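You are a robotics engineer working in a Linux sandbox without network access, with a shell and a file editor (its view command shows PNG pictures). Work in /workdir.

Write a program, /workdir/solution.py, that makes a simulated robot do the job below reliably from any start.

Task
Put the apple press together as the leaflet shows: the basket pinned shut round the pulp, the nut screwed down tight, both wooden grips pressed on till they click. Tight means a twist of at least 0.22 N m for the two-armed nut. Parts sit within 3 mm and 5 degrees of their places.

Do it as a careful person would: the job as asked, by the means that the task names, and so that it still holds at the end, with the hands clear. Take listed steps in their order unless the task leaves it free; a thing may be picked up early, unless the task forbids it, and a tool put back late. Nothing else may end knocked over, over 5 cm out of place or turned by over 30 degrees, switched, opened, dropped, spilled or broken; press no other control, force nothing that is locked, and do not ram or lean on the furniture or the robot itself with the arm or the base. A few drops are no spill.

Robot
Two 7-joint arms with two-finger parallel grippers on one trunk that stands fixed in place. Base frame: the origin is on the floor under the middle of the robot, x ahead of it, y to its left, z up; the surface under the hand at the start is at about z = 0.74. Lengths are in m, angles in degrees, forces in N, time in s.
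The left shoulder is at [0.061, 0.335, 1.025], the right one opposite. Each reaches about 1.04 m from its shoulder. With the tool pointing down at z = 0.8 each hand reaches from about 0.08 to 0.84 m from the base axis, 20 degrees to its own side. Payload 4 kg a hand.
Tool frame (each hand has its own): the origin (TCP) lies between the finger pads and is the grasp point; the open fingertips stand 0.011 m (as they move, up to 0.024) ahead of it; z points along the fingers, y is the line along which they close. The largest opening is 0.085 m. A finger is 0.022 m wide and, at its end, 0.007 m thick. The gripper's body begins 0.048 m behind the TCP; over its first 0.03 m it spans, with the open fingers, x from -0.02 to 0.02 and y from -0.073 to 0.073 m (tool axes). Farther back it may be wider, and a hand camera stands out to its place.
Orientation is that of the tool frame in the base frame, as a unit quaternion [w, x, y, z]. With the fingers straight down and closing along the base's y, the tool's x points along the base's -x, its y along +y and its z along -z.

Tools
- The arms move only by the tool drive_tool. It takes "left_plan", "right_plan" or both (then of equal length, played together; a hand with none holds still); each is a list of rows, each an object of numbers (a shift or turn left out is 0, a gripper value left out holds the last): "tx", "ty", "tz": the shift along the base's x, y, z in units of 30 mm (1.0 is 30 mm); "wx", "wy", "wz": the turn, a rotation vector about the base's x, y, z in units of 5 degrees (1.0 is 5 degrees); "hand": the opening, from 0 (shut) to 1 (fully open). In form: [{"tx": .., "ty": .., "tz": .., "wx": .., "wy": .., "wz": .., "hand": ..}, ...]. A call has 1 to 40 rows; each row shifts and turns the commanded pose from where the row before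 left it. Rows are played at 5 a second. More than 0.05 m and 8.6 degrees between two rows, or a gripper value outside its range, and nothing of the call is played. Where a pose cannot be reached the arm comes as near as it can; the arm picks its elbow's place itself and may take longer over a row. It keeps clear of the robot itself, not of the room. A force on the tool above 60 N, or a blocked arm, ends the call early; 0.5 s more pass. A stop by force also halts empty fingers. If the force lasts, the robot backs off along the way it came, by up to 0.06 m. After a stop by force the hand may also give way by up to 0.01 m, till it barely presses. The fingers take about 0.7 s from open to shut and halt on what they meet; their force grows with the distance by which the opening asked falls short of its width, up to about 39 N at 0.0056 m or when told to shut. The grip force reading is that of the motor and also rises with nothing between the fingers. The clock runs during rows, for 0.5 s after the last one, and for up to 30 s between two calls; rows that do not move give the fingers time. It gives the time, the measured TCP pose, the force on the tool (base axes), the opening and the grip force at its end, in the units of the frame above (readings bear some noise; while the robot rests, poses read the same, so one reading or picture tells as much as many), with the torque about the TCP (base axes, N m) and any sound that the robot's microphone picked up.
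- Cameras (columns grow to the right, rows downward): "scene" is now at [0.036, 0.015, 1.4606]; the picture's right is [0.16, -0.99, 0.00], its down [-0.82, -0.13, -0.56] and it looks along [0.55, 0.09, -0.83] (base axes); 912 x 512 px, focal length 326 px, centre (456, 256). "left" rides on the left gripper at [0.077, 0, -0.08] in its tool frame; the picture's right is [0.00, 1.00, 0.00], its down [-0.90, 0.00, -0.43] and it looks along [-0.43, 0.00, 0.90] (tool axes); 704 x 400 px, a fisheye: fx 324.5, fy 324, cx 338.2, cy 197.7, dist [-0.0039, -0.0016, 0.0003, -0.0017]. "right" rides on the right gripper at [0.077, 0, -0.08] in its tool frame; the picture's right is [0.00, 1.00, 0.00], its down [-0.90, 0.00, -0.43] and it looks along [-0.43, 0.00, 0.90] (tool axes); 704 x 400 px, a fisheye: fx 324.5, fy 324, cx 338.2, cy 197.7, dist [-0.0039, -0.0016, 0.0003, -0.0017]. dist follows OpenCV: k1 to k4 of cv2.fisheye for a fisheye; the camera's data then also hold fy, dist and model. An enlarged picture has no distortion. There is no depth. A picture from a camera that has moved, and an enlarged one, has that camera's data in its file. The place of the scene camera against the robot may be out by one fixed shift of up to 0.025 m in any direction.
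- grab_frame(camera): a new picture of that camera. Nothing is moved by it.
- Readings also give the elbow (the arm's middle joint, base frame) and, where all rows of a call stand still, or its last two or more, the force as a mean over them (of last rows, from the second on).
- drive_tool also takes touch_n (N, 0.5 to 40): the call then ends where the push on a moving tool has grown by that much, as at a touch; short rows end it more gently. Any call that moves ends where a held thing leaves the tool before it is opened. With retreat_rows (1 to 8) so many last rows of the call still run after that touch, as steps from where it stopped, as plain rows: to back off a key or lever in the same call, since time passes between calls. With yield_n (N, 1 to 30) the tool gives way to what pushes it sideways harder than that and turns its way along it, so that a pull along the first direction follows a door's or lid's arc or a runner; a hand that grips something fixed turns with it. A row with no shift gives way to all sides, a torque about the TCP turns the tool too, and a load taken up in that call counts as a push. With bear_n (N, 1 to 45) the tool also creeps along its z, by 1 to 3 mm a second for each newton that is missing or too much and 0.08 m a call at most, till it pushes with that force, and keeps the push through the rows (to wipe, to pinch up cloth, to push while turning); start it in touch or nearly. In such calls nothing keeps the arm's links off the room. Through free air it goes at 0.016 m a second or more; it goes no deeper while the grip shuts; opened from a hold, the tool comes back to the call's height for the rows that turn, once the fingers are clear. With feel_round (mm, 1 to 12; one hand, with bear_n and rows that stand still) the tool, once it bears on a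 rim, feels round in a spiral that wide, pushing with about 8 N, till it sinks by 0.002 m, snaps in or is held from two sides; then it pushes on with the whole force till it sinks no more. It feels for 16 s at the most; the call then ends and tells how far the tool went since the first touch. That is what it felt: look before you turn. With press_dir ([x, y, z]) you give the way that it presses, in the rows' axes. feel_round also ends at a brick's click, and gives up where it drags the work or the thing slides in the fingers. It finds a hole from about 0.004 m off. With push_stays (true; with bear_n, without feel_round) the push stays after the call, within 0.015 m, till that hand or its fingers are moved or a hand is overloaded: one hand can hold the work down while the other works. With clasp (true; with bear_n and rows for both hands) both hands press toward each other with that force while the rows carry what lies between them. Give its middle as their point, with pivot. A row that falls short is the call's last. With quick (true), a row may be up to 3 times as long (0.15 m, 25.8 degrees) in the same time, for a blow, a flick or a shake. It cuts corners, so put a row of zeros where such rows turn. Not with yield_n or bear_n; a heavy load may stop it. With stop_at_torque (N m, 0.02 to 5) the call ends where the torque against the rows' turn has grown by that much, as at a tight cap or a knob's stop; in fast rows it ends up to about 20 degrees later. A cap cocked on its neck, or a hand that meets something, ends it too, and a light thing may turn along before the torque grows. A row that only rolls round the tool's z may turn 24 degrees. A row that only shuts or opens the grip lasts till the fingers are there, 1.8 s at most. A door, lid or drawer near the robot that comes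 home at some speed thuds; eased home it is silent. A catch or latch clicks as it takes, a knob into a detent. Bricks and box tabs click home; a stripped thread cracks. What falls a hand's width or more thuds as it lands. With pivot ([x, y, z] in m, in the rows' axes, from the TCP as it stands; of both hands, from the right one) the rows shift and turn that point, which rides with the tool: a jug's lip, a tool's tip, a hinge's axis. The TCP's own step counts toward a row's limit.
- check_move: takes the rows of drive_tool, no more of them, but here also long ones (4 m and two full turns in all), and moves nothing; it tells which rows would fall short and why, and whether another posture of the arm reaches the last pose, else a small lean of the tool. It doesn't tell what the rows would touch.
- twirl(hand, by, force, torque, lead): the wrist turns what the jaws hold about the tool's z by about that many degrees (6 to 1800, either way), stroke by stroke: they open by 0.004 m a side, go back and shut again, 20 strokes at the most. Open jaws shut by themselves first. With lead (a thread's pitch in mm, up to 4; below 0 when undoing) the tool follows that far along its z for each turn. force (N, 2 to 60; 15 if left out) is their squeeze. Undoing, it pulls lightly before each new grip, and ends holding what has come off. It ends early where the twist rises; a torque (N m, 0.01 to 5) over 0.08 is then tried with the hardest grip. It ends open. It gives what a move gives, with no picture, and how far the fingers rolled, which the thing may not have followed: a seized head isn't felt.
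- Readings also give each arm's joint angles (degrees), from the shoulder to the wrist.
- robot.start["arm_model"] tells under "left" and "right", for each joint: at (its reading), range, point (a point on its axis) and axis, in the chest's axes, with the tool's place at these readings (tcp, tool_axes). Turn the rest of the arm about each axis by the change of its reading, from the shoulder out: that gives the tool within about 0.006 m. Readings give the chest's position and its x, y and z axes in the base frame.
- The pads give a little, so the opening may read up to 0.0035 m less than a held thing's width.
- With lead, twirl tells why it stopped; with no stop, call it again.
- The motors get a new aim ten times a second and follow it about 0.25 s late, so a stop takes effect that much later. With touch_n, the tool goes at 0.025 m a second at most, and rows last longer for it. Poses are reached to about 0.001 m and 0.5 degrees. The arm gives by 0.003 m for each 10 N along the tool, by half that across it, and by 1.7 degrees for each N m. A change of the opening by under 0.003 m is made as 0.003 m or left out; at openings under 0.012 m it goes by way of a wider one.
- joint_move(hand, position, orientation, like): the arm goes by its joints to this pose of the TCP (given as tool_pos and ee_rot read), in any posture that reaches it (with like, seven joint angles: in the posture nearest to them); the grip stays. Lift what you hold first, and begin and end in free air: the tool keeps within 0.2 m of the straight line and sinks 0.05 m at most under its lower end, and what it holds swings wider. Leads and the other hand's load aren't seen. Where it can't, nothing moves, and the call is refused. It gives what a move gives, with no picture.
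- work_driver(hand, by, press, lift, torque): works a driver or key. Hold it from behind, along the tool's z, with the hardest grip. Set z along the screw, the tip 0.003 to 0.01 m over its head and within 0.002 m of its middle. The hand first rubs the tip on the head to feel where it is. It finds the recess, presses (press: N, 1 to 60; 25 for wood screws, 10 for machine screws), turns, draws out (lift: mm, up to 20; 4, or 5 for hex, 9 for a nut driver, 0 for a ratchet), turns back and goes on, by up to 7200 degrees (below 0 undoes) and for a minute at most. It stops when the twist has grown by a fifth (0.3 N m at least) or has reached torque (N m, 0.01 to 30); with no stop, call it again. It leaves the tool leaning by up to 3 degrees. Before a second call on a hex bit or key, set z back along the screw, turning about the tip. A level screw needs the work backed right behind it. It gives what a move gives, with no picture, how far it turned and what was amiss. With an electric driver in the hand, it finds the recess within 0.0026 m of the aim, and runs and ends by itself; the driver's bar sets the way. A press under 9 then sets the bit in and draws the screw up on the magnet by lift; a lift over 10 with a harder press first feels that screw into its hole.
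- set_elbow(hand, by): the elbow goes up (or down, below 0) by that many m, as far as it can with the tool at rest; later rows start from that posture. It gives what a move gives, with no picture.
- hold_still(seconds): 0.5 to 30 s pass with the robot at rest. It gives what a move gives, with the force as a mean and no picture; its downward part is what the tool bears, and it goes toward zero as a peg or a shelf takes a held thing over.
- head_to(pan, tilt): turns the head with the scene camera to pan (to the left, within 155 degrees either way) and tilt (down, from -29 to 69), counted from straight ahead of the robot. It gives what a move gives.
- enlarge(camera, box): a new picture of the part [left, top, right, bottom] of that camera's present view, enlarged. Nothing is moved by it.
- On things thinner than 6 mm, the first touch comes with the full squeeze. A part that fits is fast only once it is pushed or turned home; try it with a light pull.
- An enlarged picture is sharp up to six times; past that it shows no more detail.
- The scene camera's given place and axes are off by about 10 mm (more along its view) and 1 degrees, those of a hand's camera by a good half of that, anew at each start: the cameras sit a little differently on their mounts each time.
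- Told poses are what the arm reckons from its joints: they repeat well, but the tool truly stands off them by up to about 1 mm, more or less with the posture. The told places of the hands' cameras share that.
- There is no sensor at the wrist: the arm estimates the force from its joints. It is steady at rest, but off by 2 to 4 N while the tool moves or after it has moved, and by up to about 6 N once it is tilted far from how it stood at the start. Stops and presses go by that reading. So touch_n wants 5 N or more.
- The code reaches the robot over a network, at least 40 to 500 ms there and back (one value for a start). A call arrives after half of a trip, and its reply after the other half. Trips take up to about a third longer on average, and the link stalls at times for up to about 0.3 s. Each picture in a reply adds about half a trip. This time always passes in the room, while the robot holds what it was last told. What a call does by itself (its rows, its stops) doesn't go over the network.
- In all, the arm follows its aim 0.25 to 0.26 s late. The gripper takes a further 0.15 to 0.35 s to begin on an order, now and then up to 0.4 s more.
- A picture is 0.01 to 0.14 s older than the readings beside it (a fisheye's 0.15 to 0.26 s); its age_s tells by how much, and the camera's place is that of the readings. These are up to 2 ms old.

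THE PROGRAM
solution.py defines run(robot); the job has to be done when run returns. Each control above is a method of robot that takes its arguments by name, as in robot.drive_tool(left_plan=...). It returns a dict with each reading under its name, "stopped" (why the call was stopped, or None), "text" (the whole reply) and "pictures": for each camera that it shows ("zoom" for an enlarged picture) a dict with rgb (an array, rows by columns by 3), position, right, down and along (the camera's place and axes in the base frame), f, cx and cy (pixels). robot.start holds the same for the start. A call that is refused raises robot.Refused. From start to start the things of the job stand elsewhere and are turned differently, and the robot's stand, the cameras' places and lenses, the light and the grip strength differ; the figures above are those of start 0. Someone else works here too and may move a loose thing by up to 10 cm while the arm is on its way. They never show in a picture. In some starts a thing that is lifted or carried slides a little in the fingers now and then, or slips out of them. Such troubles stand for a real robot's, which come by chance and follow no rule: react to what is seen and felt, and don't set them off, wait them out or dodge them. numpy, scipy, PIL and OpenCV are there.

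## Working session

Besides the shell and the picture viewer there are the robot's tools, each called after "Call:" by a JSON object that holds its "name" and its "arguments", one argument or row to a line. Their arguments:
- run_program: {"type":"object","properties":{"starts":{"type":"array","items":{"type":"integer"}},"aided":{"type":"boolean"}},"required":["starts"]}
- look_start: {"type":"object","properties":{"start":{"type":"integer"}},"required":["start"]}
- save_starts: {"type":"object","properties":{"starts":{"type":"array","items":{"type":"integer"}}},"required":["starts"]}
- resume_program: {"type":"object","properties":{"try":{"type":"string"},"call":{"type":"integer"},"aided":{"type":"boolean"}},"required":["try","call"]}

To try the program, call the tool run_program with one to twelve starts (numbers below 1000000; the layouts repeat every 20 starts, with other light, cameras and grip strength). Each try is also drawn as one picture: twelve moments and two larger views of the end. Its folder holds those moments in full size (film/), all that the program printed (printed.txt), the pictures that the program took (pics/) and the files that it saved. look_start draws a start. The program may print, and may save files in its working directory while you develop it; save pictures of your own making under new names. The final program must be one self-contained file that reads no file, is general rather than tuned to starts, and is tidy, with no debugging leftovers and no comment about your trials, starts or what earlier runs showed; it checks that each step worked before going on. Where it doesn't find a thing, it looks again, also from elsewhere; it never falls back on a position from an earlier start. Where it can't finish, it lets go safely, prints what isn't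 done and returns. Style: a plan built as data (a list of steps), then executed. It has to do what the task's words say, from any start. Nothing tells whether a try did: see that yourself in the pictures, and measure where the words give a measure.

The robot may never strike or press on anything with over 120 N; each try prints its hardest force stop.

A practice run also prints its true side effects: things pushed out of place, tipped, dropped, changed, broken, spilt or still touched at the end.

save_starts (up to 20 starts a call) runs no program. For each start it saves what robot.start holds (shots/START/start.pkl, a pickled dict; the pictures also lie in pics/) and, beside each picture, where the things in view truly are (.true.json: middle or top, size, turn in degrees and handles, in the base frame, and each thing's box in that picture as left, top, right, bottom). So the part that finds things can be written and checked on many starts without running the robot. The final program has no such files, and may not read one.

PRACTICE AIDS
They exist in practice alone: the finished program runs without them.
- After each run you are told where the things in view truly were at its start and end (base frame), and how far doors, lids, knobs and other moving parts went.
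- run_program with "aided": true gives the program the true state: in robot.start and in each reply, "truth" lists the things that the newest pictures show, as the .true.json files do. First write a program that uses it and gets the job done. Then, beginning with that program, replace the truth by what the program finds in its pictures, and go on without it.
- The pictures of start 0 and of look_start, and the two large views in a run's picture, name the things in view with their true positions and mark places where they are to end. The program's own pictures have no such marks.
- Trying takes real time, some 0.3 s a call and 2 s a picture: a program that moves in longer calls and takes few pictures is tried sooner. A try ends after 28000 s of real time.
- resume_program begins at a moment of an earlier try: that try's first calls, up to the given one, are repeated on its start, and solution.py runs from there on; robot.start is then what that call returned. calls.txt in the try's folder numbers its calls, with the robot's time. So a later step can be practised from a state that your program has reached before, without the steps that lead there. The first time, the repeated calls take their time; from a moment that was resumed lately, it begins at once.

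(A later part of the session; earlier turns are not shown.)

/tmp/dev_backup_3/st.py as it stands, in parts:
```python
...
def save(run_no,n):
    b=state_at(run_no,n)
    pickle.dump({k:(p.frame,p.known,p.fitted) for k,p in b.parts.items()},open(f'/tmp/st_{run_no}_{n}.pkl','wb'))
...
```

View /workdir/runs/038_start136/film.png

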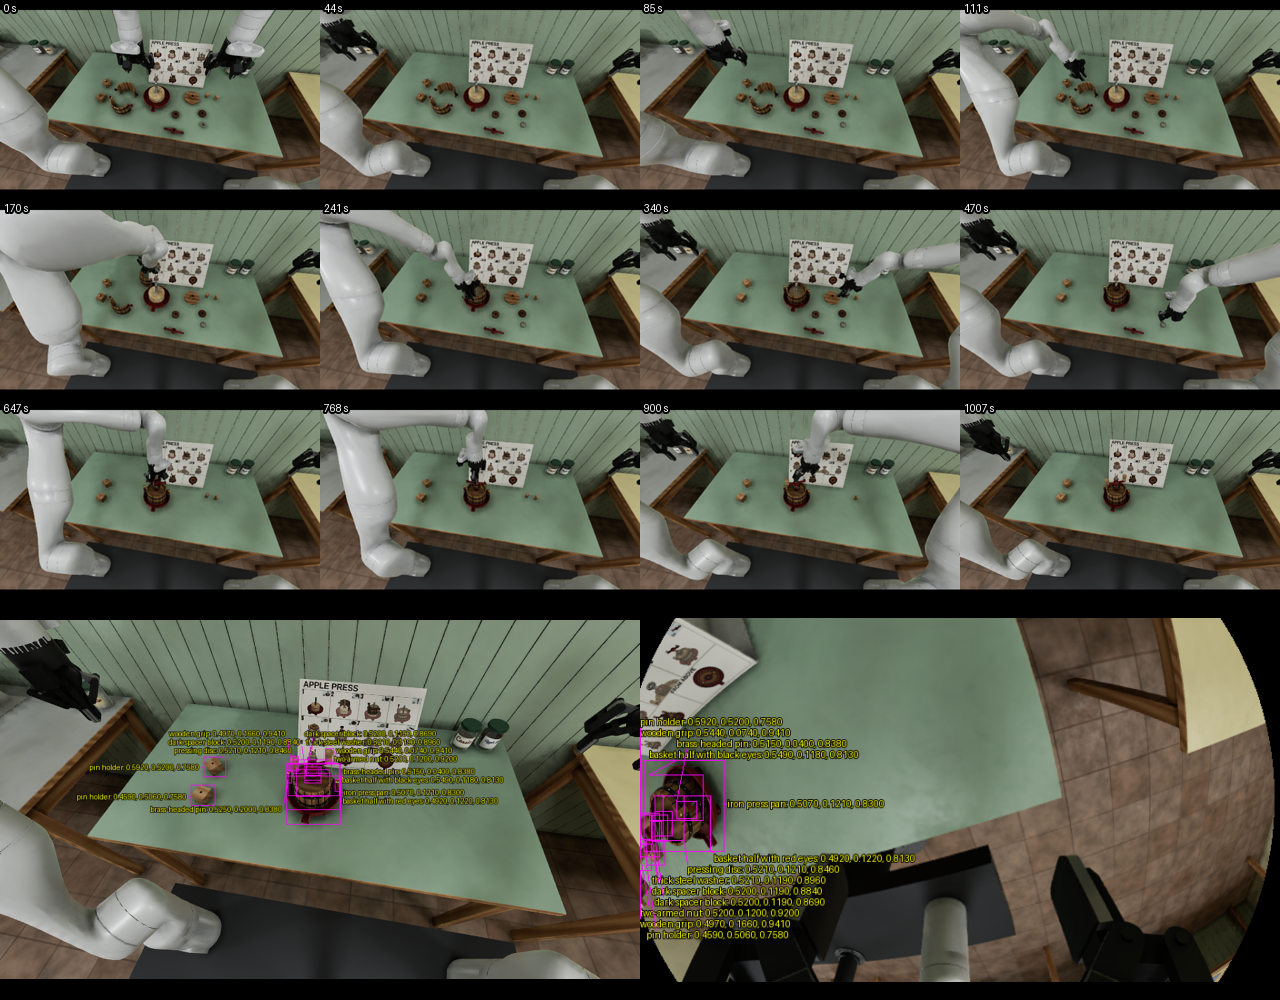

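```bash
cd /workdir; cat dev/p4_job.py
```

```text
# ---------------------------------------------------------------------------------------- parts

ROUND, ACROSS = range(0, 360, 15), (-90, 90)


def resting(shape, turn=(0, 0, 0), yaws=ROUND, lift=0):
    """Poses of a turned shape on the table, with its middle over the origin."""
    frame = pose(turn=turn) @ pose(-shape.middle)
    return [pose((TABLE + lift * MM - shape.lowest(frame)) * Z, yaw * Z) @ frame for yaw in yaws]


@dataclass
class Grasp:
    """The tool's pose in a part's frame, the part's width between the fingers, and how little it is liked."""
    tool: np.ndarray
    width: float
    cost: float


def pinches(width, *styles, yaws=ROUND, place=np.eye(4), cost=0):
    """Grasps of a width (mm) about the z axis of place.

    A style is (pitch, how far the fingertips reach past that axis, their height), in degrees and mm.
    """
    return [Grasp(backed(place @ at(0, 0, 0, yaw) @ at(-past * np.sign(pitch), 0, height) @ pointing(0, pitch),
                         fingertip(width * MM)), width * MM, cost + abs(pitch) / 100 + 0.5 * (pitch < 0))
            for pitch, past, height in styles for yaw in yaws]


def both_ways(*styles):
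    return [(side * pitch, past, height) for pitch, past, height in styles for side in (1, -1)]


@dataclass
class Kind:
    """What parts of one sort have in common.

    margin: half the width of its slimmest telling feature, in mm. proof: the quality of fit that tells it from
    other things. rests: its upright poses on the table; falls: lists of those it may take after a fall.
    grasps serve to put it on the press, aids only to set it straight. turns: yaws that serve as well on the press.
    """
    shape: Shape
    margin: float
    proof: float
    rests: list
    falls: list = ()
    grasps: list = ()
    aids: list = ()
    turns: list = (0,)


def half_kind(shape):
    staves = {angle: at(0, 0, 0, angle) @ at(60.2, 0, 0) for angle in (0, -40, 40, -60, 60, -80, 80)}
    by_the_top = [grasp for stave in staves.values()
                  for grasp in pinches(9, (0, 0, 68), *both_ways((45, 4, 70)), yaws=ACROSS, place=stave, cost=1)]
    by_an_edge = [grasp for angle in (-80, 80)
                  for grasp in pinches(9, *both_ways((90, 7, 30)), yaws=ACROSS, place=staves[angle], cost=1)]
    return Kind(shape, 4, 0.65, resting(shape, yaws=range(0, 360, 6)),
                [resting(shape, side * 90 * Y, range(0, 360, 6)) for side in (1, -1)],
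                pinches(9, *both_ways((25, 4, 68)), yaws=ACROSS, place=staves[0]), by_the_top + by_an_edge)


def ring_kind(shape, margin, width, tips):
    return Kind(shape, margin, 0.72, resting(shape, yaws=[0]), [resting(shape, 90 * Y)],
                pinches(width, (0, 0, tips)),
                pinches(width, *both_ways((25, 4, 6), (45, 8, 9), (90, 10, 5)))
                + pinches(width, *both_ways((45, -1, 9)), cost=2) + pinches(width - 2, *both_ways((45, -9, 9)), cost=4),
                ROUND)


def lengthwise(length, radius):
    """Grasps of a lying rod by its two ends."""
    styles = (0, 0, 1 - radius), *both_ways((30, 2, 6.5 - radius), (50, 2, 9.5 - radius))
    return pinches(length, *styles, yaws=ACROSS, place=pose(length / 2 * MM * Z, -90 * Y), cost=1.5)


HOLDER_KIND = Kind(HOLDER, 4, 0.75, resting(HOLDER, yaws=range(0, 90, 10)))
PIN_KIND = Kind(PIN, 2.5, 0.72, [], [resting(PIN, 90 * Y), resting(PIN, 180 * Y, [0]), resting(PIN, yaws=[0])],
                pinches(15, (0, 0, 35))
                + pinches(15, *both_ways((30, -3, 40.5), (45, -1.3, 38.2), (60, 1, 36.5)), cost=1),
                pinches(15, *both_ways((90, 6.5, 43), (135, 0, 45.5))) + lengthwise(54, 7.5)
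                + pinches(15, *both_ways((45, 0, 41), (90, 3, 50), (120, 3, 35)), cost=2)
                + pinches(6, *both_ways((60, 0, 4), (90, 4, 7), (105, 3, 8), (120, 0, 12), (135, -1, 17), (150, -2, 14),
                                        (165, -6, 16)), cost=2), ROUND)
SPACER_KIND = ring_kind(SPACER, 3, 50, 1.5)
GRIP_KIND = Kind(GRIP, 3, 0.62, resting(GRIP, yaws=[0]), [resting(GRIP, 90 * Y), resting(GRIP, 180 * Y, [0])],
                 pinches(24, (0, 0, 12), (25, 3, 16))
                 + pinches(24, *both_ways((30, 0.5, 25.5), (45, 2.2, 23.2), (60, 4.5, 21.5)), cost=1),
                 pinches(24, *both_ways((90, 10.5, 28), (135, 2.2, 31.8))) + lengthwise(42, 11), ROUND)
NUT_KIND = Kind(NUT, 3, 0.58, resting(NUT, yaws=range(0, 180, 6)), [resting(NUT, 90 * X, range(0, 360, 6))],
                pinches(31, (0, 0, 4), yaws=(0, 180)),
                pinches(31, *both_ways((25, 4, 7)), yaws=(0, 180))
                + [grasp for end in (-53, 53) for grasp in
                   pinches(8, *both_ways((45, 0, 28), (90, 6, 32)), yaws=ACROSS, place=at(end, 0, 0), cost=1)], ROUND)
KINDS = {
    "pan": Kind(PAN, 6, 0.5, resting(PAN, yaws=[0], lift=24)),
    "leaflet": Kind(LEAFLET, 10, 0.4, resting(LEAFLET, yaws=range(-40, 41, 4))),
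    "black-eyed half": half_kind(BLACK_HALF),
    "red-eyed half": half_kind(RED_HALF),
    "disc": Kind(DISC, 5, 0.7, resting(DISC, yaws=[0]), [], pinches(40, (25, 3, 19)),
                 pinches(40, (0, 0, 19), *both_ways((40, 5, 22))), ROUND),
    "first holder": HOLDER_KIND, "second holder": HOLDER_KIND,
    "first pin": PIN_KIND, "second pin": PIN_KIND,
    "nut": NUT_KIND,
    "first spacer": SPACER_KIND, "second spacer": SPACER_KIND,
    "washer": ring_kind(WASHER, 2.5, 38, 1),
    "first grip": GRIP_KIND, "second grip": GRIP_KIND,
}
LOOKALIKES = {BLACK_HALF: RED_HALF, RED_HALF: BLACK_HALF}


@dataclass(eq=False)
class Part:
    """frame is where it was last seen, known tells whether that still holds, fitted whether it is on the press."""
    name: str
    kind: Kind
    frame: np.ndarray = None
    known: bool = False
    fitted: bool = False

    @property
    def shape(self):
        return self.kind.shape

    @property
    def middle(self):
        return carry(self.frame, self.shape.middle)


@dataclass
class Seat:
    """Where a part belongs, in the frame of a base part, and how much higher it may come to rest."""
    base: str
    place: np.ndarray
    slack: float = 4 * MM


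# ---------------------------------------------------------------------------------------- bench

OVERLOOKS = np.array([(0.5, 0.1), (0.5, 0.4), (0.48, -0.18), (0.66, 0.1), (0.35, 0.25), (0.35, -0.05),
                      (0.62, -0.32), (0.62, 0.5), (0.36, 0.52), (0.38, -0.38)])
PARKED = {"left": pose((0.42, 0.6, 1.12)) @ pointing(210), "right": pose((0.46, -0.48, 1.12)) @ pointing(160)}
NUDGES = [(0, 0), (0, 0), (1.2, 0), (-1.2, 0), (0, 1.2), (0, -1.2), (1.8, 1.8), (-1.8, -1.8), (1.8, -1.8), (-1.8, 1.8)]
TAKING, LEAVING = 0.02, 0.012  # how much wider than a part the fingers open
GUTTER, RIM = 0.03, 0.045  # the pan's floor round the basket, and the top of its wall, over the table
PIN_HEAD = 0.043 * Z
# Poses of a pin that has its head in the gutter, over the origin; the first one stands straight.
LEANING = [pose(GUTTER * Z - carry(rest, PIN_HEAD) * (1, 1, 0)) @ rest
           for pitch in (180, 140, 115, 100) for rest in resting(PIN, pitch * Y, ROUND if pitch < 180 else [0])]


def leeway(frame):
    """How far a fit may shift (mm) and turn a part from a pose at which it rests."""
    return (10, 10, 0.3, 0, 0, 10) if tilt(frame) < 1 and frame[2, 3] < TABLE + 5 * MM else (6, 6, 1.5, 4, 4, 10)


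def outline(view, part, frame):
    """How well the colours in a picture agree with the outline of a part at this pose."""
    return contrast(view, part.shape, frame, grid(), 0.7 * part.kind.margin * MM)[0]


def best_fit(fits, lead=0):
    """The fit of the highest quality; the first one has so much of a lead."""
    first, *others = fits
    return max([first, *others], key=lambda fit: fit.quality + lead * (fit is first))


class Bench:
    """The robot's two hands, of which one works at a time, and what it knows of the things on the table."""

    def __init__(self, robot):
        readings = dict(robot.start)
        self.hands = {side: Hand(robot, side, readings) for side in SHOULDERS}
        self.hand = None
        self.parts = {name: Part(name, kind) for name, kind in KINDS.items()}
        self.pan = self.parts["pan"]
        self.setbacks = 0
        self.misses = []
        self.chance = np.random.default_rng(0)

    def scenery(self, left_out=None):
        return [(part.shape, part.frame) for part in self.parts.values() if part.known and part is not left_out]

    def whim(self):
        """A small random cost that makes a choice come out differently after a setback."""
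        return min(self.setbacks, 3) * 0.3 * self.chance.random()

    # Moving about

    def travel(self, goal, hovering=False):
        """Goes to a pose through free air, or with hovering to the lowest free pose over it.

        A load stays low over the table and rises only just before the press.
        """
        hand = self.hand
        room, body, start = Room(self.scenery(hand.load)), hand.body, hand.tool
        margin, step = (0.018, 0.02) if hand.load else (0.03, 0.035)
        goal = room.clear(goal, body, margin) if hovering else goal
        low, high = sorted((start[2, 3], goal[2, 3]))

        def free_height(tool):
            if hand.load:
                tool = levelled(tool, high if apart(tool, self.pan.frame) < 0.17 else low)
            else:
                tool = levelled(tool, max(tool[2, 3], min(high, 0.9)))
            roomy = room.clear(tool, body, margin)
            return (roomy if hand.strain(roomy) < 4 else room.clear(tool, body, 0.01))[2, 3]

        poses = hand.path(start, goal, step)
        heights = np.array([start[2, 3], *map(free_height, poses), goal[2, 3]])
        heights = np.minimum(np.maximum.accumulate(heights), np.maximum.accumulate(heights[::-1])[::-1])
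        hand.move(*(levelled(tool, heights[i:i + 3].max()) for i, tool in enumerate(poses)), goal, step=step)

    def park(self):
        """Takes the hand out of the way; by its joints if the arm is twisted, once it is high over the table."""
        if hand := self.hand:
            try:
                self.travel(PARKED[hand.side])
            except Trouble:
                high = levelled(hand.tool, max(hand.tool[2, 3], 1.08))
                hand.follow([pose(high[:3, 3]) @ pointing(lean_and_yaw(high)[1])], 0.02)
                if hand.tool[2, 3] < 1.02:
                    raise
            if hand.twisted:
                hand.jump(PARKED[hand.side])

    def use(self, hand):
        """Gives the work to a hand, untwisted and with the other one out of its way."""
        if hand is not self.hand:
            self.hand = next(other for other in self.hands.values() if other is not hand)
            self.park()
            self.hand = hand
        if hand.twisted:
            self.park()
        return hand

    def nearer_hand(self, point):
        return self.hands["left" if point[1] > MIDLINE else "right"]

    def overlook(self, spot):
        """A wide picture of the table from over a spot."""
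        hand = self.use(self.nearer_hand(spot))
        self.travel(camera_over(spot, 1.18, hand.easy_yaw(spot), 14))
        hand.spread(WIDEST)
        return hand.look(np.append(spot, TABLE), 0.3)

    # Finding things

    def look_at(self, part, frame):
        return self.hand.look(carry(frame, part.shape.middle), 1.2 * part.shape.radius + 0.012)

    def fit(self, views, part, start, spread, **options):
        return refine(views, part.shape, start, spread, blockers=self.scenery(part), **options)

    def is_taken(self, part, frame):
        """Whether a part at this pose would lie in another thing that is known."""
        points = carry(frame, part.shape.cloud)
        low, high = points[:, 2].min() + 4 * MM, points[:, 2].max() - MM
        for shape, place in self.scenery(part):
            other = carry(place, shape.cloud)
            tree = cKDTree(other[(low < other[:, 2]) & (other[:, 2] < high), :2])
            if np.mean(tree.query(points[:, :2])[0] < 5 * MM) > 0.4:
                return True
        return False

    def exposure(self, part, frame, eye):
        """The share of a part at this pose that no other thing hides from an eye."""
        points = carry(frame, some(part.shape.cloud, 80))
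        hidden = [shape.hides(carry(inverse(place), eye), carry(inverse(place), points))
                  for shape, place in self.scenery(part)]
        return 1 - np.any(hidden, 0).mean()

    def evidence(self, view, part, fit, doubt=0):
        """How well a picture bears out a fit; 0 if it shows too little of the part or something else explains it."""
        in_view, in_all = (len(visible_edges(view, part.shape, fit.frame, 300, blockers).points)
                           for blockers in ([view.fingers, *self.scenery(part)], ()))
        lookalike = LOOKALIKES.get(part.shape)
        rivals = [other for other in self.parts.values() if other.shape is lookalike and not other.known]
        own, *others = (outline(view, candidate, fit.frame) for candidate in (part, *rivals))
        shown = fit.quality > part.kind.proof - doubt and in_view > (0.4 - doubt) * in_all
        return fit.quality * own * (shown and own > max([0.15, *others]))

    def accept(self, view, part, fit):
        part.known = self.evidence(view, part, fit) > 0
        part.frame = fit.frame if part.known else part.frame
        return part.known

    def recognise(self, views, part, frame, postures):
        """Fits a part that is at about this pose, or there in another posture."""
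        there, margin = pose(carry(frame, part.shape.middle) * (1, 1, 0)), part.kind.margin * MM
        starts = [search(views[0], part.shape, [there @ rest for rest in rests], grid(0.012, margin / 2), margin)[0][1]
                  for rests in postures]
        return best_fit(self.fit(views, part, start, leeway(start)) for start in (frame, *starts))

    def sight(self, part, frame, postures):
        view = self.look_at(part, frame)
        return view, part, self.recognise([view], part, frame, postures)

    def inspect(self, part, frame, postures):
        """Looks from two sides whether a part is at about this pose; it may lean on something or lie on top of it."""
        middle, views = carry(frame, part.shape.middle), []
        hand = self.use(self.nearer_hand(middle))
        tools = {side: min((camera_on(middle, 0.2 + part.shape.radius, pose(turn=25 * toward(side)) @ pointing(yaw, 18))
                            for yaw in ROUND), key=hand.strain) for side in range(0, 360, 30)}
        costs = {side: hand.strain(tool) - 5 * self.exposure(part, frame, (tool @ CAMERA)[:3, 3]) + self.whim()
                 for side, tool in tools.items()}
        pairs = [pair for pair in combinations(costs, 2) if abs(wrap(pair[0] - pair[1])) >= 90]
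        for side in sorted(min(pairs, key=lambda pair: costs[pair[0]] + costs[pair[1]]), key=costs.get):
            self.travel(tools[side], hovering=True)
            views.append(self.look_at(part, frame))
        fit = self.recognise(views, part, frame, postures)
< truncated lines 314-462 >
...f some goals for the load, given as (pose, cost), the one that suits the hand best."""
        hand = self.hand
        room, grasp = Room(self.scenery(hand.load)), Grasp(inverse(hand.hold), round(hand.opening, 3), 0)
        return min(goals, key=lambda goal: (goal[1] + self.cost(hand, room, goal[0], grasp, LEAVING),
                                            hand.strain(goal[0] @ grasp.tool) - 5 * (goal[0] @ grasp.tool)[2, 3]))[0]

    def seat_goals(self, part, seat):
        return [(self.seat_pose(seat) @ at(0, 0, 0, yaw), 0) for yaw in part.kind.turns]

    def table_goals(self, part):
        """Poses for a part on a free spot of the table; it is best upright, or else with its top toward the robot.

        Chance decides among those that are about as good, so that a part isn't set down awkwardly time after time.
        """
        others = cKDTree(np.concatenate([carry(frame, shape.cloud)[:, :2] for shape, frame in self.scenery(part)]))
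        spots = np.array([(x, y) for x in np.arange(0.52, 0.65, 0.02) for y in np.arange(-0.3, 0.5, 0.02)
                          if all(np.linalg.norm((x, y) - shoulder[:2]) > 0.55 for shoulder in SHOULDERS.values())])
        merits = np.minimum(others.query(spots)[0] - part.shape.radius, 0.07)
        spot = spots[np.argmax(merits - 0.1 * np.linalg.norm(spots - part.middle[:2], axis=1))]
        rests = [rest @ at(0, 0, 0, yaw) for rest in sum(part.kind.falls, part.kind.rests) for yaw in part.kind.turns]
        return [(pose((*spot, 0)) @ rest, angle_between(rest[:3, 2], 2 * Z - X) / 6 + 0.5 * self.chance.random())
                for rest in rests if abs(part.shape.lowest(rest) - TABLE) < MM]

    def fetch(self, part, seat):
        """Takes a part up in a way that serves at its seat. One that lies badly for this is first set straight."""
        for _ in range(3):
            if not part.known:
                self.find_again(part)
            if choice := self.plan(part, part.kind.grasps, self.seat_goals(part, seat)):
                return self.pick(part, *choice)
            choice = self.plan(part, [*part.kind.grasps, *part.kind.aids], self.table_goals(part))
            if not choice:
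                break
            self.pick(part, *choice)
            self.set_down()
        part.known = False
        raise Trouble(f"the fingers can't get at the {part.name}")

    def pick(self, part, hand, grasp):
        self.use(hand).spread(grasp.width + TAKING)
        expected = part.frame
        self.misses.append(expected @ grasp.tool)  # it counts as one until it has succeeded
        self.travel(backed(expected @ grasp.tool, 0.07))
        view = self.look_at(part, expected)
        if not self.accept(view, part, self.fit([view], part, expected, leeway(expected))):
            raise Trouble(f"the {part.name} isn't where it was")
        goal = part.frame @ grasp.tool
        goal = raised(goal, max(-headroom(goal, grasp.width), 0))
        hand.move(backed(goal, 0.05))
        if hand.feel(goal, 5 * MM) < 3 * MM:
            hand.spread(0)
            if abs(hand.opening - grasp.width) < 4 * MM:
                hand.load, hand.hold = part, inverse(hand.tool) @ part.frame
                if self.see_load():
                    self.misses.pop()
                    return self.lift()
            hand.spread(grasp.width + TAKING)
        part.known = False
        hand.move(backed(hand.tool, 0.07))
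        raise Trouble(f"the fingers missed the {part.name}")

    def lift(self):
        """Lifts the load a little. One under the pan, or a pin in its gutter, is first drawn out from there."""
        hand = self.hand
        points = carry(hand.load.frame, hand.load.shape.cloud)
        in_gutter = hand.load.shape is PIN and points[:, 2].min() > TABLE + GUTTER - 4 * MM
        low = points[points[:, 2] < TABLE + (RIM if in_gutter else GUTTER - 4 * MM)]
        pan, shift = cKDTree(carry(self.pan.frame, PAN.cloud)[:, :2]), np.zeros(3)
        while len(low) and pan.query((low + shift)[:, :2])[0].min() < 6 * MM:
            shift += 5 * MM * toward(bearing(hand.load.middle - self.pan.frame[:3, 3]))
        start = raised(hand.tool, RIM - GUTTER if in_gutter else 2 * MM)
        hand.move(start, pose(shift) @ start, raised(pose(shift) @ start, 0.013), step=0.005)

    def see_load(self):
        """Measures how the part lies in the fingers, where it may have slid. Tells whether it was seen there."""
        hand, part = self.hand, self.hand.load
        view = hand.look(part.middle, 1.15 * part.shape.radius + 0.005)
        fit = self.fit([view], part, part.frame, (1.5, 0.5, 3, 1, 2, 1.5), axes=hand.tool, reach=3 * MM)
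        if fit.quality < 0.8:
            slid = [self.fit([view], part, raised(part.frame, drop * MM), (3, 1, 3, 2, 6, 2), axes=hand.tool)
                    for drop in (4, 0, -4, -8, -12)]
            slid = [other for other in slid if part.shape.lowest(other.frame) > TABLE - 2 * MM]
            fit = best_fit([fit, *slid], lead=0.05)
        if fit.quality > 0.5:
            part.frame, hand.hold = fit.frame, inverse(hand.tool) @ fit.frame
        return fit.quality > 0.5

    def see_work(self, base):
        """Measures the load and the part that it goes on from one viewpoint, so that the camera's errors cancel."""
        view = self.see_press()
        if base is not self.pan:
            fit = self.fit([view], base, base.frame, (2, 2, 1, 0, 0, 2))
            base.frame = fit.frame if fit.quality > 0.5 else base.frame
        if not self.see_load():
            raise Trouble(f"the {self.hand.load.name} has shifted in the fingers")

    def lower(self, seat):
        """Brings the load over its seat and feels it down; where it lands high, it is tried again a little aside."""
        hand, part, base = self.hand, self.hand.load, self.parts[seat.base]
        place = inverse(base.frame) @ self.best_goal(self.seat_goals(part, seat))
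        self.travel(base.frame @ place @ inverse(hand.hold), hovering=True)
        for count, (x, y) in enumerate(NUDGES):
            self.see_work(base)
            goal = base.frame @ at(x, y, 0) @ place @ inverse(hand.hold)
            hand.move(levelled(goal, hand.tool[2, 3]))
            hand.feel(raised(goal, -4 * MM), force=min(6 + count, 10))
            self.see_load()
            error = inverse(base.frame @ place) @ part.frame
            if error[2, 3] < seat.slack and np.linalg.norm(error[:2, 3]) < 4 * MM:
                return
            hand.move(raised(hand.tool, 8 * MM))
        raise Trouble(f"the {part.name} doesn't go down onto its seat")

    def let_go(self):
        self.hand.spread(self.hand.opening + LEAVING)
        self.hand.move(backed(self.hand.tool, 0.04))

    def set_down(self):
        """Puts the load, if there is one, on a free spot of the table, or else straight down if the arm stays stuck."""
        hand = self.hand
        if hand and (part := self.use(hand).load):
            goal = self.best_goal(self.table_goals(part)) @ inverse(hand.hold)
            try:
                self.travel(goal, hovering=True)
            except Trouble:
                if self.setbacks < 4 or not hand.load:
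                    raise
                goal = levelled(hand.tool, TABLE)
            hand.feel(raised(goal, -4 * MM))
            self.let_go()
            part.known = False


# ---------------------------------------------------------------------------------------- steps

STIRS = pinches(42, (0, 0, 5), yaws=(0, 180))
PLAY = 48  # how far the fingers turn from there before they meet the nut's arms
FIRM, HARD = 0.33, 0.47  # N m; the nut is tight at 0.22, and the torque reading is rough


def find_pan(bench):
    pan = bench.pan
    for spot in OVERLOOKS:
        view = bench.overlook(spot)
        score, frame = search(view, PAN, [pose((*spot, TABLE))], grid(0.2, 8 * MM), 6 * MM)[0]
        if score > 0.4:
            pan.frame, pan.known = locate_pan([view], frame, 0.015), True
            return
    raise Trouble("the pan is nowhere to be seen")


def calibrate(bench, side):
    """Learns how a hand's camera sits on its mount, from views of the pan from several sides."""
    if bench.setbacks:
        find_pan(bench)
    hand, pan, views = bench.use(bench.hands[side]), bench.pan, []
    middle = carry(pan.frame, 0.08 * Z)
    yaw = hand.easy_yaw(middle)
    for turn in (-100, -40, 40, 100):
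        tool = pose(turn=15 * toward(yaw + 90)) @ pointing(yaw + turn + 30 * bench.whim())
        bench.travel(camera_on(middle, 0.27, tool), hovering=True)
        views.append(hand.look(middle, 0.14))
    start = locate_pan(views, pan.frame, 0.03)
    fit = best_fit(refine(views, PAN, start, (10, 10, 0.3, 0, 0, 3), reach=reach * MM, mount_spread=(6, 6, 12, 1, 1, 1))
                   for reach in (12, 20, 28))
    if fit.quality < 0.62:
        raise Trouble(f"the pictures of the {side} camera don't agree on the pan")
    pan.frame, hand.mount = levelled(fit.frame, TABLE), hand.mount @ fit.change


def find_parts(bench):
    """Finds what stands on the table. A part that is missed here is searched for again when its turn comes."""
    bench.find([bench.parts["leaflet"]], np.roll(OVERLOOKS, -3, 0)[:4])
    bench.find([part for part in bench.parts.values() if part.name != "leaflet"], np.roll(OVERLOOKS, -1, 0))


def set_on(bench, name, seat):
    """Puts a part on its seat. One that was lost right over it may have dropped into place."""
    part = bench.parts[name]
    lost_there = not part.known and part.frame is not None and apart(part.frame, bench.seat_pose(seat)) < 0.03
    if lost_there and bench.sits(part, seat):
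        return
    bench.fetch(part, seat)
    bench.lower(seat)
    bench.let_go()
    part.known = False
    if not bench.sits(part, seat):
        raise Trouble(f"the {name} doesn't sit on its seat")


def stir(hand, nut, by, step):
    """Sets the open fingers on both sides of the nut's hub and pushes its arms round by up to so much.

    Gives the torque that stopped the stroke, or 0 if it ran to its end.
    """
    start = max((nut.frame @ grasp.tool for grasp in STIRS), key=lambda tool: wrap(hand.wrist(tool) + 50))
    hand.spread(STIRS[0].width)
    hand.move(levelled(start, hand.tool[2, 3]), raised(start, 0.02))
    if hand.feel(start, 4 * MM) > 3 * MM:
        hand.move(raised(start, 0.04))
        raise Trouble("the fingers don't get in beside the nut's arms")
    by, turned, unloaded = np.clip(hand.wrist(start) + 110 - PLAY, 30, by), -PLAY, hand.torque
    for _ in range(4):  # a stop before the fingers meet the arms is a false one
        ran = hand.roll(turned - by, step, stop_at_torque=FIRM)
        turned = wrap(lean_and_yaw(start)[1] - lean_and_yaw(hand.tool)[1] - 120) + 120 - PLAY
        if turned > -6:
            break
    torque = 0 if ran else max(hand.torque - unloaded, FIRM)
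    nut.frame = nut.frame @ at(0, 0, -turned / 180, -max(turned, 0))
    hand.roll(8)
    hand.move(raised(hand.tool, 0.03))
    return torque


def screw_down(bench, height):
    """Turns the nut down half a turn at a stroke, until it meets a hard torque, or a firm one three times running."""
    nut, pan = bench.parts["nut"], bench.pan
    hand = bench.use(min(bench.hands.values(), key=lambda hand: min(hand.strain(nut.frame @ g.tool) for g in STIRS)))
    view, stops, tight = bench.view_press(), 0, False
    for _ in range(36):
        fit = bench.see_upright(view, nut, nut.frame)
        if fit.quality < 0.5:
            raise Trouble("the nut can't be made out")
        place = inverse(pan.frame) @ fit.frame
        over = max(place[2, 3] / MM - height, 0)
        nut.frame = pan.frame @ at(0, 0, height + over * (not tight), bearing(place[:3, 0]))
        if tight and over > 3:
            raise Trouble("the nut jams before it is down")
        if tight:
            return
        torque = stir(hand, nut, 30, 2.5) if stops else stir(hand, nut, 180, 6)
        stops = stops + 1 if torque else 0
        tight = torque > HARD or stops == 3
        view = bench.view_press() if tight else bench.see_press()
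    raise Trouble("the nut doesn't get tight")


def press_home(bench, name, seat):
    """Presses on a grip with the shut fingertips until it snaps onto its stud."""
    room = Room(bench.scenery(bench.parts[name]))
    options = [(hand, push) for hand in bench.hands.values() for push in pinches(0, (0, 0, 42))]
    hand, push = min(options, key=lambda option: bench.cost(option[0], room, bench.seat_pose(seat), option[1], 0))
    bench.use(hand).spread(0)
    goal, snaps = bench.seat_pose(seat) @ push.tool, hand.snaps
    bench.travel(raised(goal, seat.slack + 0.008))
    for force in (18, 24, 30):
        hand.feel(raised(goal, -0.012), 1.5 * MM, force)
        hand.move(raised(hand.tool, 0.015))
        if hand.snaps > snaps:
            return
    raise Trouble(f"the {name} doesn't click")


STUDS = [Seat("nut", at(end, 0, 20), slack=12 * MM) for end in (53, -53)]
PLAN = [
    ("find the pan", find_pan, ()),
    ("calibrate the right camera", calibrate, ("right",)),
    ("calibrate the left camera", calibrate, ("left",)),
    ("find the parts", find_parts, ()),
    ("set the black-eyed half at the back", set_on, ("black-eyed half", Seat("pan", at(-1, 0, 30, 180)))),
    ("set the red-eyed half at the spout", set_on, ("red-eyed half", Seat("pan", at(1, 0, 30)))),
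    ("pin one side of the basket", set_on, ("first pin", Seat("pan", at(0.5, 80, 71)))),
    ("pin the other side of the basket", set_on, ("second pin", Seat("pan", at(0.5, -80, 71)))),
    ("lay the disc on the pulp", set_on, ("disc", Seat("pan", at(0, 0, 90)))),
    ("put on the first spacer", set_on, ("first spacer", Seat("pan", at(0, 0, 122)))),
    ("put on the second spacer", set_on, ("second spacer", Seat("pan", at(0, 0, 137)))),
    ("put on the washer", set_on, ("washer", Seat("pan", at(0, 0, 152)))),
    ("set the nut on the thread", set_on, ("nut", Seat("pan", at(0, 0, 172)))),
    ("screw the nut down tight", screw_down, (160,)),
    ("set the first grip on its stud", set_on, ("first grip", STUDS[0])),
    ("press the first grip home", press_home, ("first grip", STUDS[0])),
    ("set the second grip on its stud", set_on, ("second grip", STUDS[1])),
    ("press the second grip home", press_home, ("second grip", STUDS[1])),
]


def attempt(bench, action, *arguments):
    """Tries an action a few times, each time with empty hands. Tells whether it succeeded."""
    for bench.setbacks in range(6):
        try:
            bench.set_down()
            action(bench, *arguments)
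            return True
        except Trouble as trouble:
            print(f"Setback: {trouble}.")
    return False


def run(robot):
    bench, steps = Bench(robot), list(PLAN)
    while steps and attempt(bench, steps[0][1], *steps[0][2]):
        steps.pop(0)
    attempt(bench, Bench.park)
    print("Not done: " + "; ".join(title for title, _, _ in steps) + "." if steps else "The press is put together.")
```

```bash
cd /workdir; ls runs/038_start136/pics | head -120 | tr '\n' ' '; echo; sed -n 1,110p runs/038_start136/calls.txt | cut -c1-150
```

```text
000_left.json 000_left.png 000_right.json 000_right.png 000_scene.json 000_scene.png 006_zoom.json 006_zoom.png 010_zoom.json 010_zoom.png 013_zoom.json 013_zoom.png 015_zoom.json 015_zoom.png 018_zoom.json 018_zoom.png 023_zoom.json 023_zoom.png 025_zoom.json 025_zoom.png 028_zoom.json 028_zoom.png 030_zoom.json 030_zoom.png 034_zoom.json 034_zoom.png 035_zoom.json 035_zoom.png 039_zoom.json 039_zoom.png 040_zoom.json 040_zoom.png 041_zoom.json 041_zoom.png 043_zoom.json 043_zoom.png 044_zoom.json 044_zoom.png 045_zoom.json 045_zoom.png 046_zoom.json 046_zoom.png 047_zoom.json 047_zoom.png 048_zoom.json 048_zoom.png 049_zoom.json 049_zoom.png 050_zoom.json 050_zoom.png 051_zoom.json 051_zoom.png 053_zoom.json 053_zoom.png 054_zoom.json 054_zoom.png 055_zoom.json 055_zoom.png 056_zoom.json 056_zoom.png 061_zoom.json 061_zoom.png 062_zoom.json 062_zoom.png 063_zoom.json 063_zoom.png 064_zoom.json 064_zoom.png 065_zoom.json 065_zoom.png 066_zoom.json 066_zoom.png 067_zoom.json 067_zoom.png 069_zoom.json 069_zoom.png 074_zoom.json 074_zoom.png 079_zoom.json 079_zoom.png 086_zoom.json 086_zoom.png 090_zoom.json 090_zoom.png 091_zoom.json 091_zoom.png 093_zoom.json 093_zoom.png 096_zoom.json 096_zoom.png 098_zoom.json 098_zoom.png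 102_zoom.json 102_zoom.png 107_zoom.json 107_zoom.png 111_zoom.json 111_zoom.png 112_zoom.json 112_zoom.png 115_zoom.json 115_zoom.png 121_zoom.json 121_zoom.png 125_zoom.json 125_zoom.png 129_zoom.json 129_zoom.png 133_zoom.json 133_zoom.png 134_zoom.json 134_zoom.png 137_zoom.json 137_zoom.png 143_zoom.json 143_zoom.png 147_zoom.json 147_zoom.png 151_zoom.json 151_zoom.png 
1 6.7 s drive_tool
2 12.4 s drive_tool
3 13.2 s drive_tool
4 13.4 s enlarge
5 18.1 s drive_tool
6 23.0 s drive_tool
7 23.1 s enlarge
8 26.3 s drive_tool
9 26.4 s enlarge
10 30.2 s drive_tool
11 30.3 s enlarge
12 33.5 s drive_tool
13 33.7 s enlarge
14 43.5 s drive_tool
15 49.4 s drive_tool
16 49.5 s enlarge
17 52.6 s drive_tool
18 52.9 s enlarge
19 56.7 s drive_tool
20 56.8 s enlarge
21 60.0 s drive_tool
22 60.1 s enlarge
23 67.1 s drive_tool
24 67.9 s drive_tool
25 68.1 s enlarge
26 68.5 s enlarge
27 72.1 s drive_tool
28 72.9 s drive_tool
29 73.1 s enlarge
30 76.1 s enlarge
31 79.8 s enlarge
32 80.5 s enlarge
33 80.9 s enlarge
34 81.3 s enlarge
35 81.9 s enlarge
36 82.4 s enlarge
37 82.8 s enlarge
38 83.0 s enlarge
39 84.6 s enlarge
40 85.1 s enlarge
41 85.5 s enlarge
42 85.9 s enlarge
43 86.3 s enlarge
44 86.7 s enlarge
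45 89.8 s drive_tool
46 93.1 s drive_tool
47 93.9 s drive_tool
48 94.0 s enlarge
49 94.3 s enlarge
50 96.1 s enlarge
51 96.7 s enlarge
52 97.2 s enlarge
53 97.7 s enlarge
54 98.2 s enlarge
55 98.6 s enlarge
56 102.2 s drive_tool
57 103.9 s drive_tool
58 109.2 s drive_tool
59 109.3 s enlarge
60 111.1 s drive_tool
61 114.3 s drive_tool
62 115.7 s drive_tool
63 115.8 s enlarge
64 118.2 s drive_tool
65 124.1 s drive_tool
66 126.2 s drive_tool
67 128.1 s drive_tool
68 128.2 s enlarge
69 133.2 s drive_tool
70 134.0 s drive_tool
71 134.2 s enlarge
72 147.6 s enlarge
73 149.7 s enlarge
74 155.4 s drive_tool
75 155.5 s enlarge
76 158.9 s drive_tool
77 159.0 s enlarge
78 170.2 s drive_tool
79 173.7 s drive_tool
80 173.8 s enlarge
81 175.6 s drive_tool
82 178.7 s drive_tool
83 180.1 s drive_tool
84 180.2 s enlarge
85 183.1 s drive_tool
86 190.2 s drive_tool
87 190.3 s enlarge
88 190.8 s enlarge
89 193.3 s drive_tool
90 199.6 s drive_tool
91 199.7 s enlarge
92 202.2 s drive_tool
93 203.9 s drive_tool
94 206.3 s drive_tool
95 208.2 s drive_tool
96 208.3 s enlarge
97 211.9 s drive_tool
98 215.2 s drive_tool
99 215.4 s enlarge
100 217.0 s drive_tool
101 220.0 s drive_tool
102 221.4 s drive_tool
103 221.6 s enlarge
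104 224.0 s drive_tool
105 229.2 s drive_tool
106 229.3 s enlarge
107 229.8 s enlarge
108 231.3 s drive_tool
109 239.6 s drive_tool
110 239.8 s enlarge
```

```bash
cd /workdir; sed -n 312,465p dev/p4_job.py
```

```text
            views.append(self.look_at(part, frame))
        fit = self.recognise(views, part, frame, postures)
        if fit.quality < 0.9:
            turns = [0 * Z] + [angle * toward(side) for angle in (20, 40) for side in range(0, 360, 45)]
            leaning = [self.fit(views, part, pivoted(fit.frame, carry(fit.frame, part.shape.middle), turn),
                                (8, 8, 8, 15, 15, 15), reach=8 * MM) for turn in turns]
            fit = best_fit([fit, *leaning], lead=0.04)
        return not self.is_taken(part, fit.frame) and any(self.accept(view, part, fit) for view in views)

    def spot(self, view, part, around, fallen):
        """Searches a wide picture round a point of the table, and looks closely at the likeliest places."""
        pins = [frame for shape, frame in self.scenery() if shape is PIN]
        sockets = [frame @ at(0, 0, 4) for shape, frame in self.scenery() if shape is HOLDER and part.shape is PIN
                   and view.shows(frame[:3, 3]) and all(apart(frame, pin) > 0.01 for pin in pins)]
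        if any(self.accept(*self.sight(part, socket, [])) for socket in sockets):
            return True
        postures = [rests for rests in (part.kind.rests, *part.kind.falls * fallen) if rests]
        frames = [pose((*around, 0)) @ rest for rests in postures for rest in rests]
        margin = part.kind.margin * MM
        places = [frame for score, frame in search(view, part.shape, frames, grid(0.2, 1.3 * margin), margin)[:12]
                  if score > 0.22 and not self.is_taken(part, frame) and self.exposure(part, frame, view.eye) > 0.25]
        sightings = (self.sight(part, frame, postures) for frame in places[:8])
        sightings = (sighting for sighting in sightings if not self.is_taken(part, sighting[2].frame))
        if not fallen:
            return any(self.accept(*sighting) for sighting in sightings)
        hints = [(self.evidence(*sighting, doubt=0.15), sighting[2].frame) for sighting in sightings]
        hints.sort(key=lambda hint: -hint[0])
        return any(self.inspect(part, frame, postures) for evidence, frame in hints[:2] if evidence)

    def spot_in_gutter(self, view, pin):
        """Searches a wide picture for the head of a pin in the pan's gutter, and looks closely at how it leans."""
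        pan = pose(self.pan.frame[:3, 3] * (1, 1, 0))
        ring = np.array([radius * MM * toward(side) for radius in (72, 76, 80) for side in range(0, 360, 2)])
        for score, frame in search(view, PIN, [pan @ rest for rest in LEANING], ring, pin.kind.margin * MM)[:4]:
            if score > 0.2 and self.exposure(pin, frame, view.eye) > 0.7:
                head = pose(carry(frame, PIN_HEAD) * (1, 1, 0))
                outward = [[rest] for rest in LEANING if apart(head @ rest, pan) > apart(head, pan) - MM]
                return self.inspect(pin, head @ LEANING[0], outward)
        return False

    def find(self, parts, spots, fallen=False):
        """Looks down on one spot of the table after another until all these parts are known."""
        for spot in spots:
            if all(part.known for part in parts):
                return
            view = self.overlook(spot)
            for part in parts:
                if not part.known:
                    self.spot(view, part, spot, fallen)
                if not part.known and fallen and part.shape is PIN:
                    self.spot_in_gutter(view, part)

    def find_again(self, part):
        """Searches for a part that has moved or fallen, in widening circles from where it was.

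        A pin may have gone with its holder, or stand in one that hasn't been found yet.
        """
        last = self.pan.middle[:2] if part.frame is None else np.clip(part.middle[:2], (0.32, -0.42), (0.68, 0.55))
        holders = [other for other in self.parts.values() if other.shape is HOLDER and part.shape is PIN]
        for holder in holders:
            holder.known = holder.known and np.linalg.norm(holder.middle[:2] - last) > 0.02
        for spot in (last, *sorted(OVERLOOKS, key=lambda spot: np.linalg.norm(spot - last))):
            self.find([*holders, part], [spot], fallen=True)
            if part.known:
                return
        raise Trouble(f"the {part.name} is nowhere to be seen")

    def move_pan(self, frame):
        change = frame @ inverse(self.pan.frame)
        for part in self.parts.values():
            if part.fitted or part is self.pan:
                part.frame = change @ part.frame

    def see_press(self):
        """Looks at the press from where the hand is, and brings its pose up to date.

        Once the nut is on, the pan's turn no longer matters and is left as it is: the nut's own is measured.
        """
        pan, last = self.pan, self.pan.frame
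        for _ in range(2):
            view = self.hand.look(carry(pan.frame, 0.08 * Z), 0.13)
            fit = self.fit([view], pan, pan.frame, (4, 4, 0, 0, 0, 0 if self.parts["nut"].fitted else 2))
            if fit.quality > pan.kind.proof:
                self.move_pan(fit.frame)
                return view
            self.move_pan(locate_pan([self.hand.look(last[:3, 3], 0.25)], last, 0.12))
        self.move_pan(last)
        raise Trouble("the pan isn't where it was")

    def view_press(self):
        """Brings the camera over the press, turning the hand no more than is needed, and looks through open fingers."""
        hand = self.hand
        yaw = lean_and_yaw(hand.tool)[1]
        tools = {turn: camera_over(self.pan.frame[:3, 3], 1.11, yaw + turn, 20) for turn in range(-180, 180, 15)}
        self.travel(tools[min(tools, key=lambda turn: hand.strain(tools[turn]) + abs(turn) / 200 + self.whim())])
        hand.spread(WIDEST)
        return self.see_press()

    def see_upright(self, view, part, frame):
        """Fits a part that stands on the press at about this pose, however it is turned."""
        turned = [frame @ at(0, 0, 0, yaw) for yaw in part.kind.turns]
        likeliest = search(view, part.shape, turned, grid(), part.kind.margin * MM)[0][1]
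        return best_fit(self.fit([view], part, start, (3, 3, 2, 2, 2, 8)) for start in (frame, likeliest))

    def seat_pose(self, seat):
        return self.parts[seat.base].frame @ seat.place

    def sits(self, part, seat):
        """Looks whether a part sits on its seat; if it does, it counts as a part of the press from then on."""
        view, place = self.view_press(), self.seat_pose(seat)
        yaw = bearing((inverse(place) @ part.frame)[:3, 0]) if len(part.kind.turns) > 1 else 0
        place = place @ at(0, 0, 0, yaw)
        fit = best_fit((self.see_upright(view, part, raised(place, lift * MM)) for lift in (0, 8, 16)), lead=0.06)
        part.known = fit.quality > 0.6 and outline(view, part, fit.frame) > 0.1
        if not part.known:
            return False
        error = inverse(place) @ fit.frame
        part.fitted = apart(place, fit.frame) < 4 * MM and error[2, 3] < seat.slack + 2 * MM and tilt(error) < 5
        part.frame = fit.frame
        return part.fitted

    # Handling things

    def cost(self, hand, room, frame, grasp, wider):
        """How hard it is to have a hand at a grasp of a part at this pose; infinite where it can't be done."""
        tool = frame @ grasp.tool
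        strain = hand.strain(raised(tool, 0.05)) if tool[2, 2] < 0.2 else np.inf
        if strain > 2 or hand.strain(backed(tool, 0.06)) > 3:
            return np.inf
        return strain + 5 * abs(tool[2, 1]) + room.crowding(tool, grasp.width, grasp.width + wider)

    def is_hopeless(self, tool):
        """Whether the fingers have twice missed a part at this place, coming from this side."""
        return sum(np.linalg.norm((tool - miss)[:3, 3]) < 0.01 and angle_between(tool[:3, 2], miss[:3, 2]) < 10
                   for miss in self.misses) > 1

    def plan(self, part, grasps, goals):
        """The best hand and grasp to take a part to one of some goals, given as (pose, cost); None if there is none."""
        room, best, least = Room(self.scenery(part)), None, np.inf
        grasps = [grasp for grasp in grasps if not self.is_hopeless(part.frame @ grasp.tool)]
        for hand in self.hands.values():
            for grasp in grasps:
                taking = grasp.cost + self.whim() + self.cost(hand, room, part.frame, grasp, TAKING)
                for goal, extra in goals:
                    if taking + extra < least:
                        cost = taking + extra + self.cost(hand, room, goal, grasp, LEAVING)
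                        best, least = ((hand, grasp), cost) if cost < least else (best, least)
        return best

    def best_goal(self, goals):
        """Of some goals for the load, given as (pose, cost), the one that suits the hand best."""
        hand = self.hand
        room, grasp = Room(self.scenery(hand.load)), Grasp(inverse(hand.hold), round(hand.opening, 3), 0)
        return min(goals, key=lambda goal: (goal[1] + self.cost(hand, room, goal[0], grasp, LEAVING),
```

```bash
cd /workdir; cat > /tmp/mont.py <<'E'
import sys
from PIL import Image, ImageDraw
out=sys.argv[1]; files=sys.argv[2:]
W,H=420,320
cols=4
rows=(len(files)+cols-1)//cols
im=Image.new('RGB',(W*cols,H*rows))
for i,f in enumerate(files):
    a=Image.open(f).convert('RGB'); a.thumbnail((W,H))
    d=ImageDraw.Draw(a); d.text((3,3),f.split('/')[-1],fill=(255,255,0))
    im.paste(a,((i%cols)*W,(i//cols)*H))
im.save(out)
E
cd runs/038_start136/pics; python /tmp/mont.py /tmp/m136.png 074_zoom.png 079_zoom.png 086_zoom.png 090_zoom.png 091_zoom.png 093_zoom.png 096_zoom.png 098_zoom.png 102_zoom.png 107_zoom.png 111_zoom.png 112_zoom.png 115_zoom.png 121_zoom.png 125_zoom.png 129_zoom.png
```

```text
(no output)
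```

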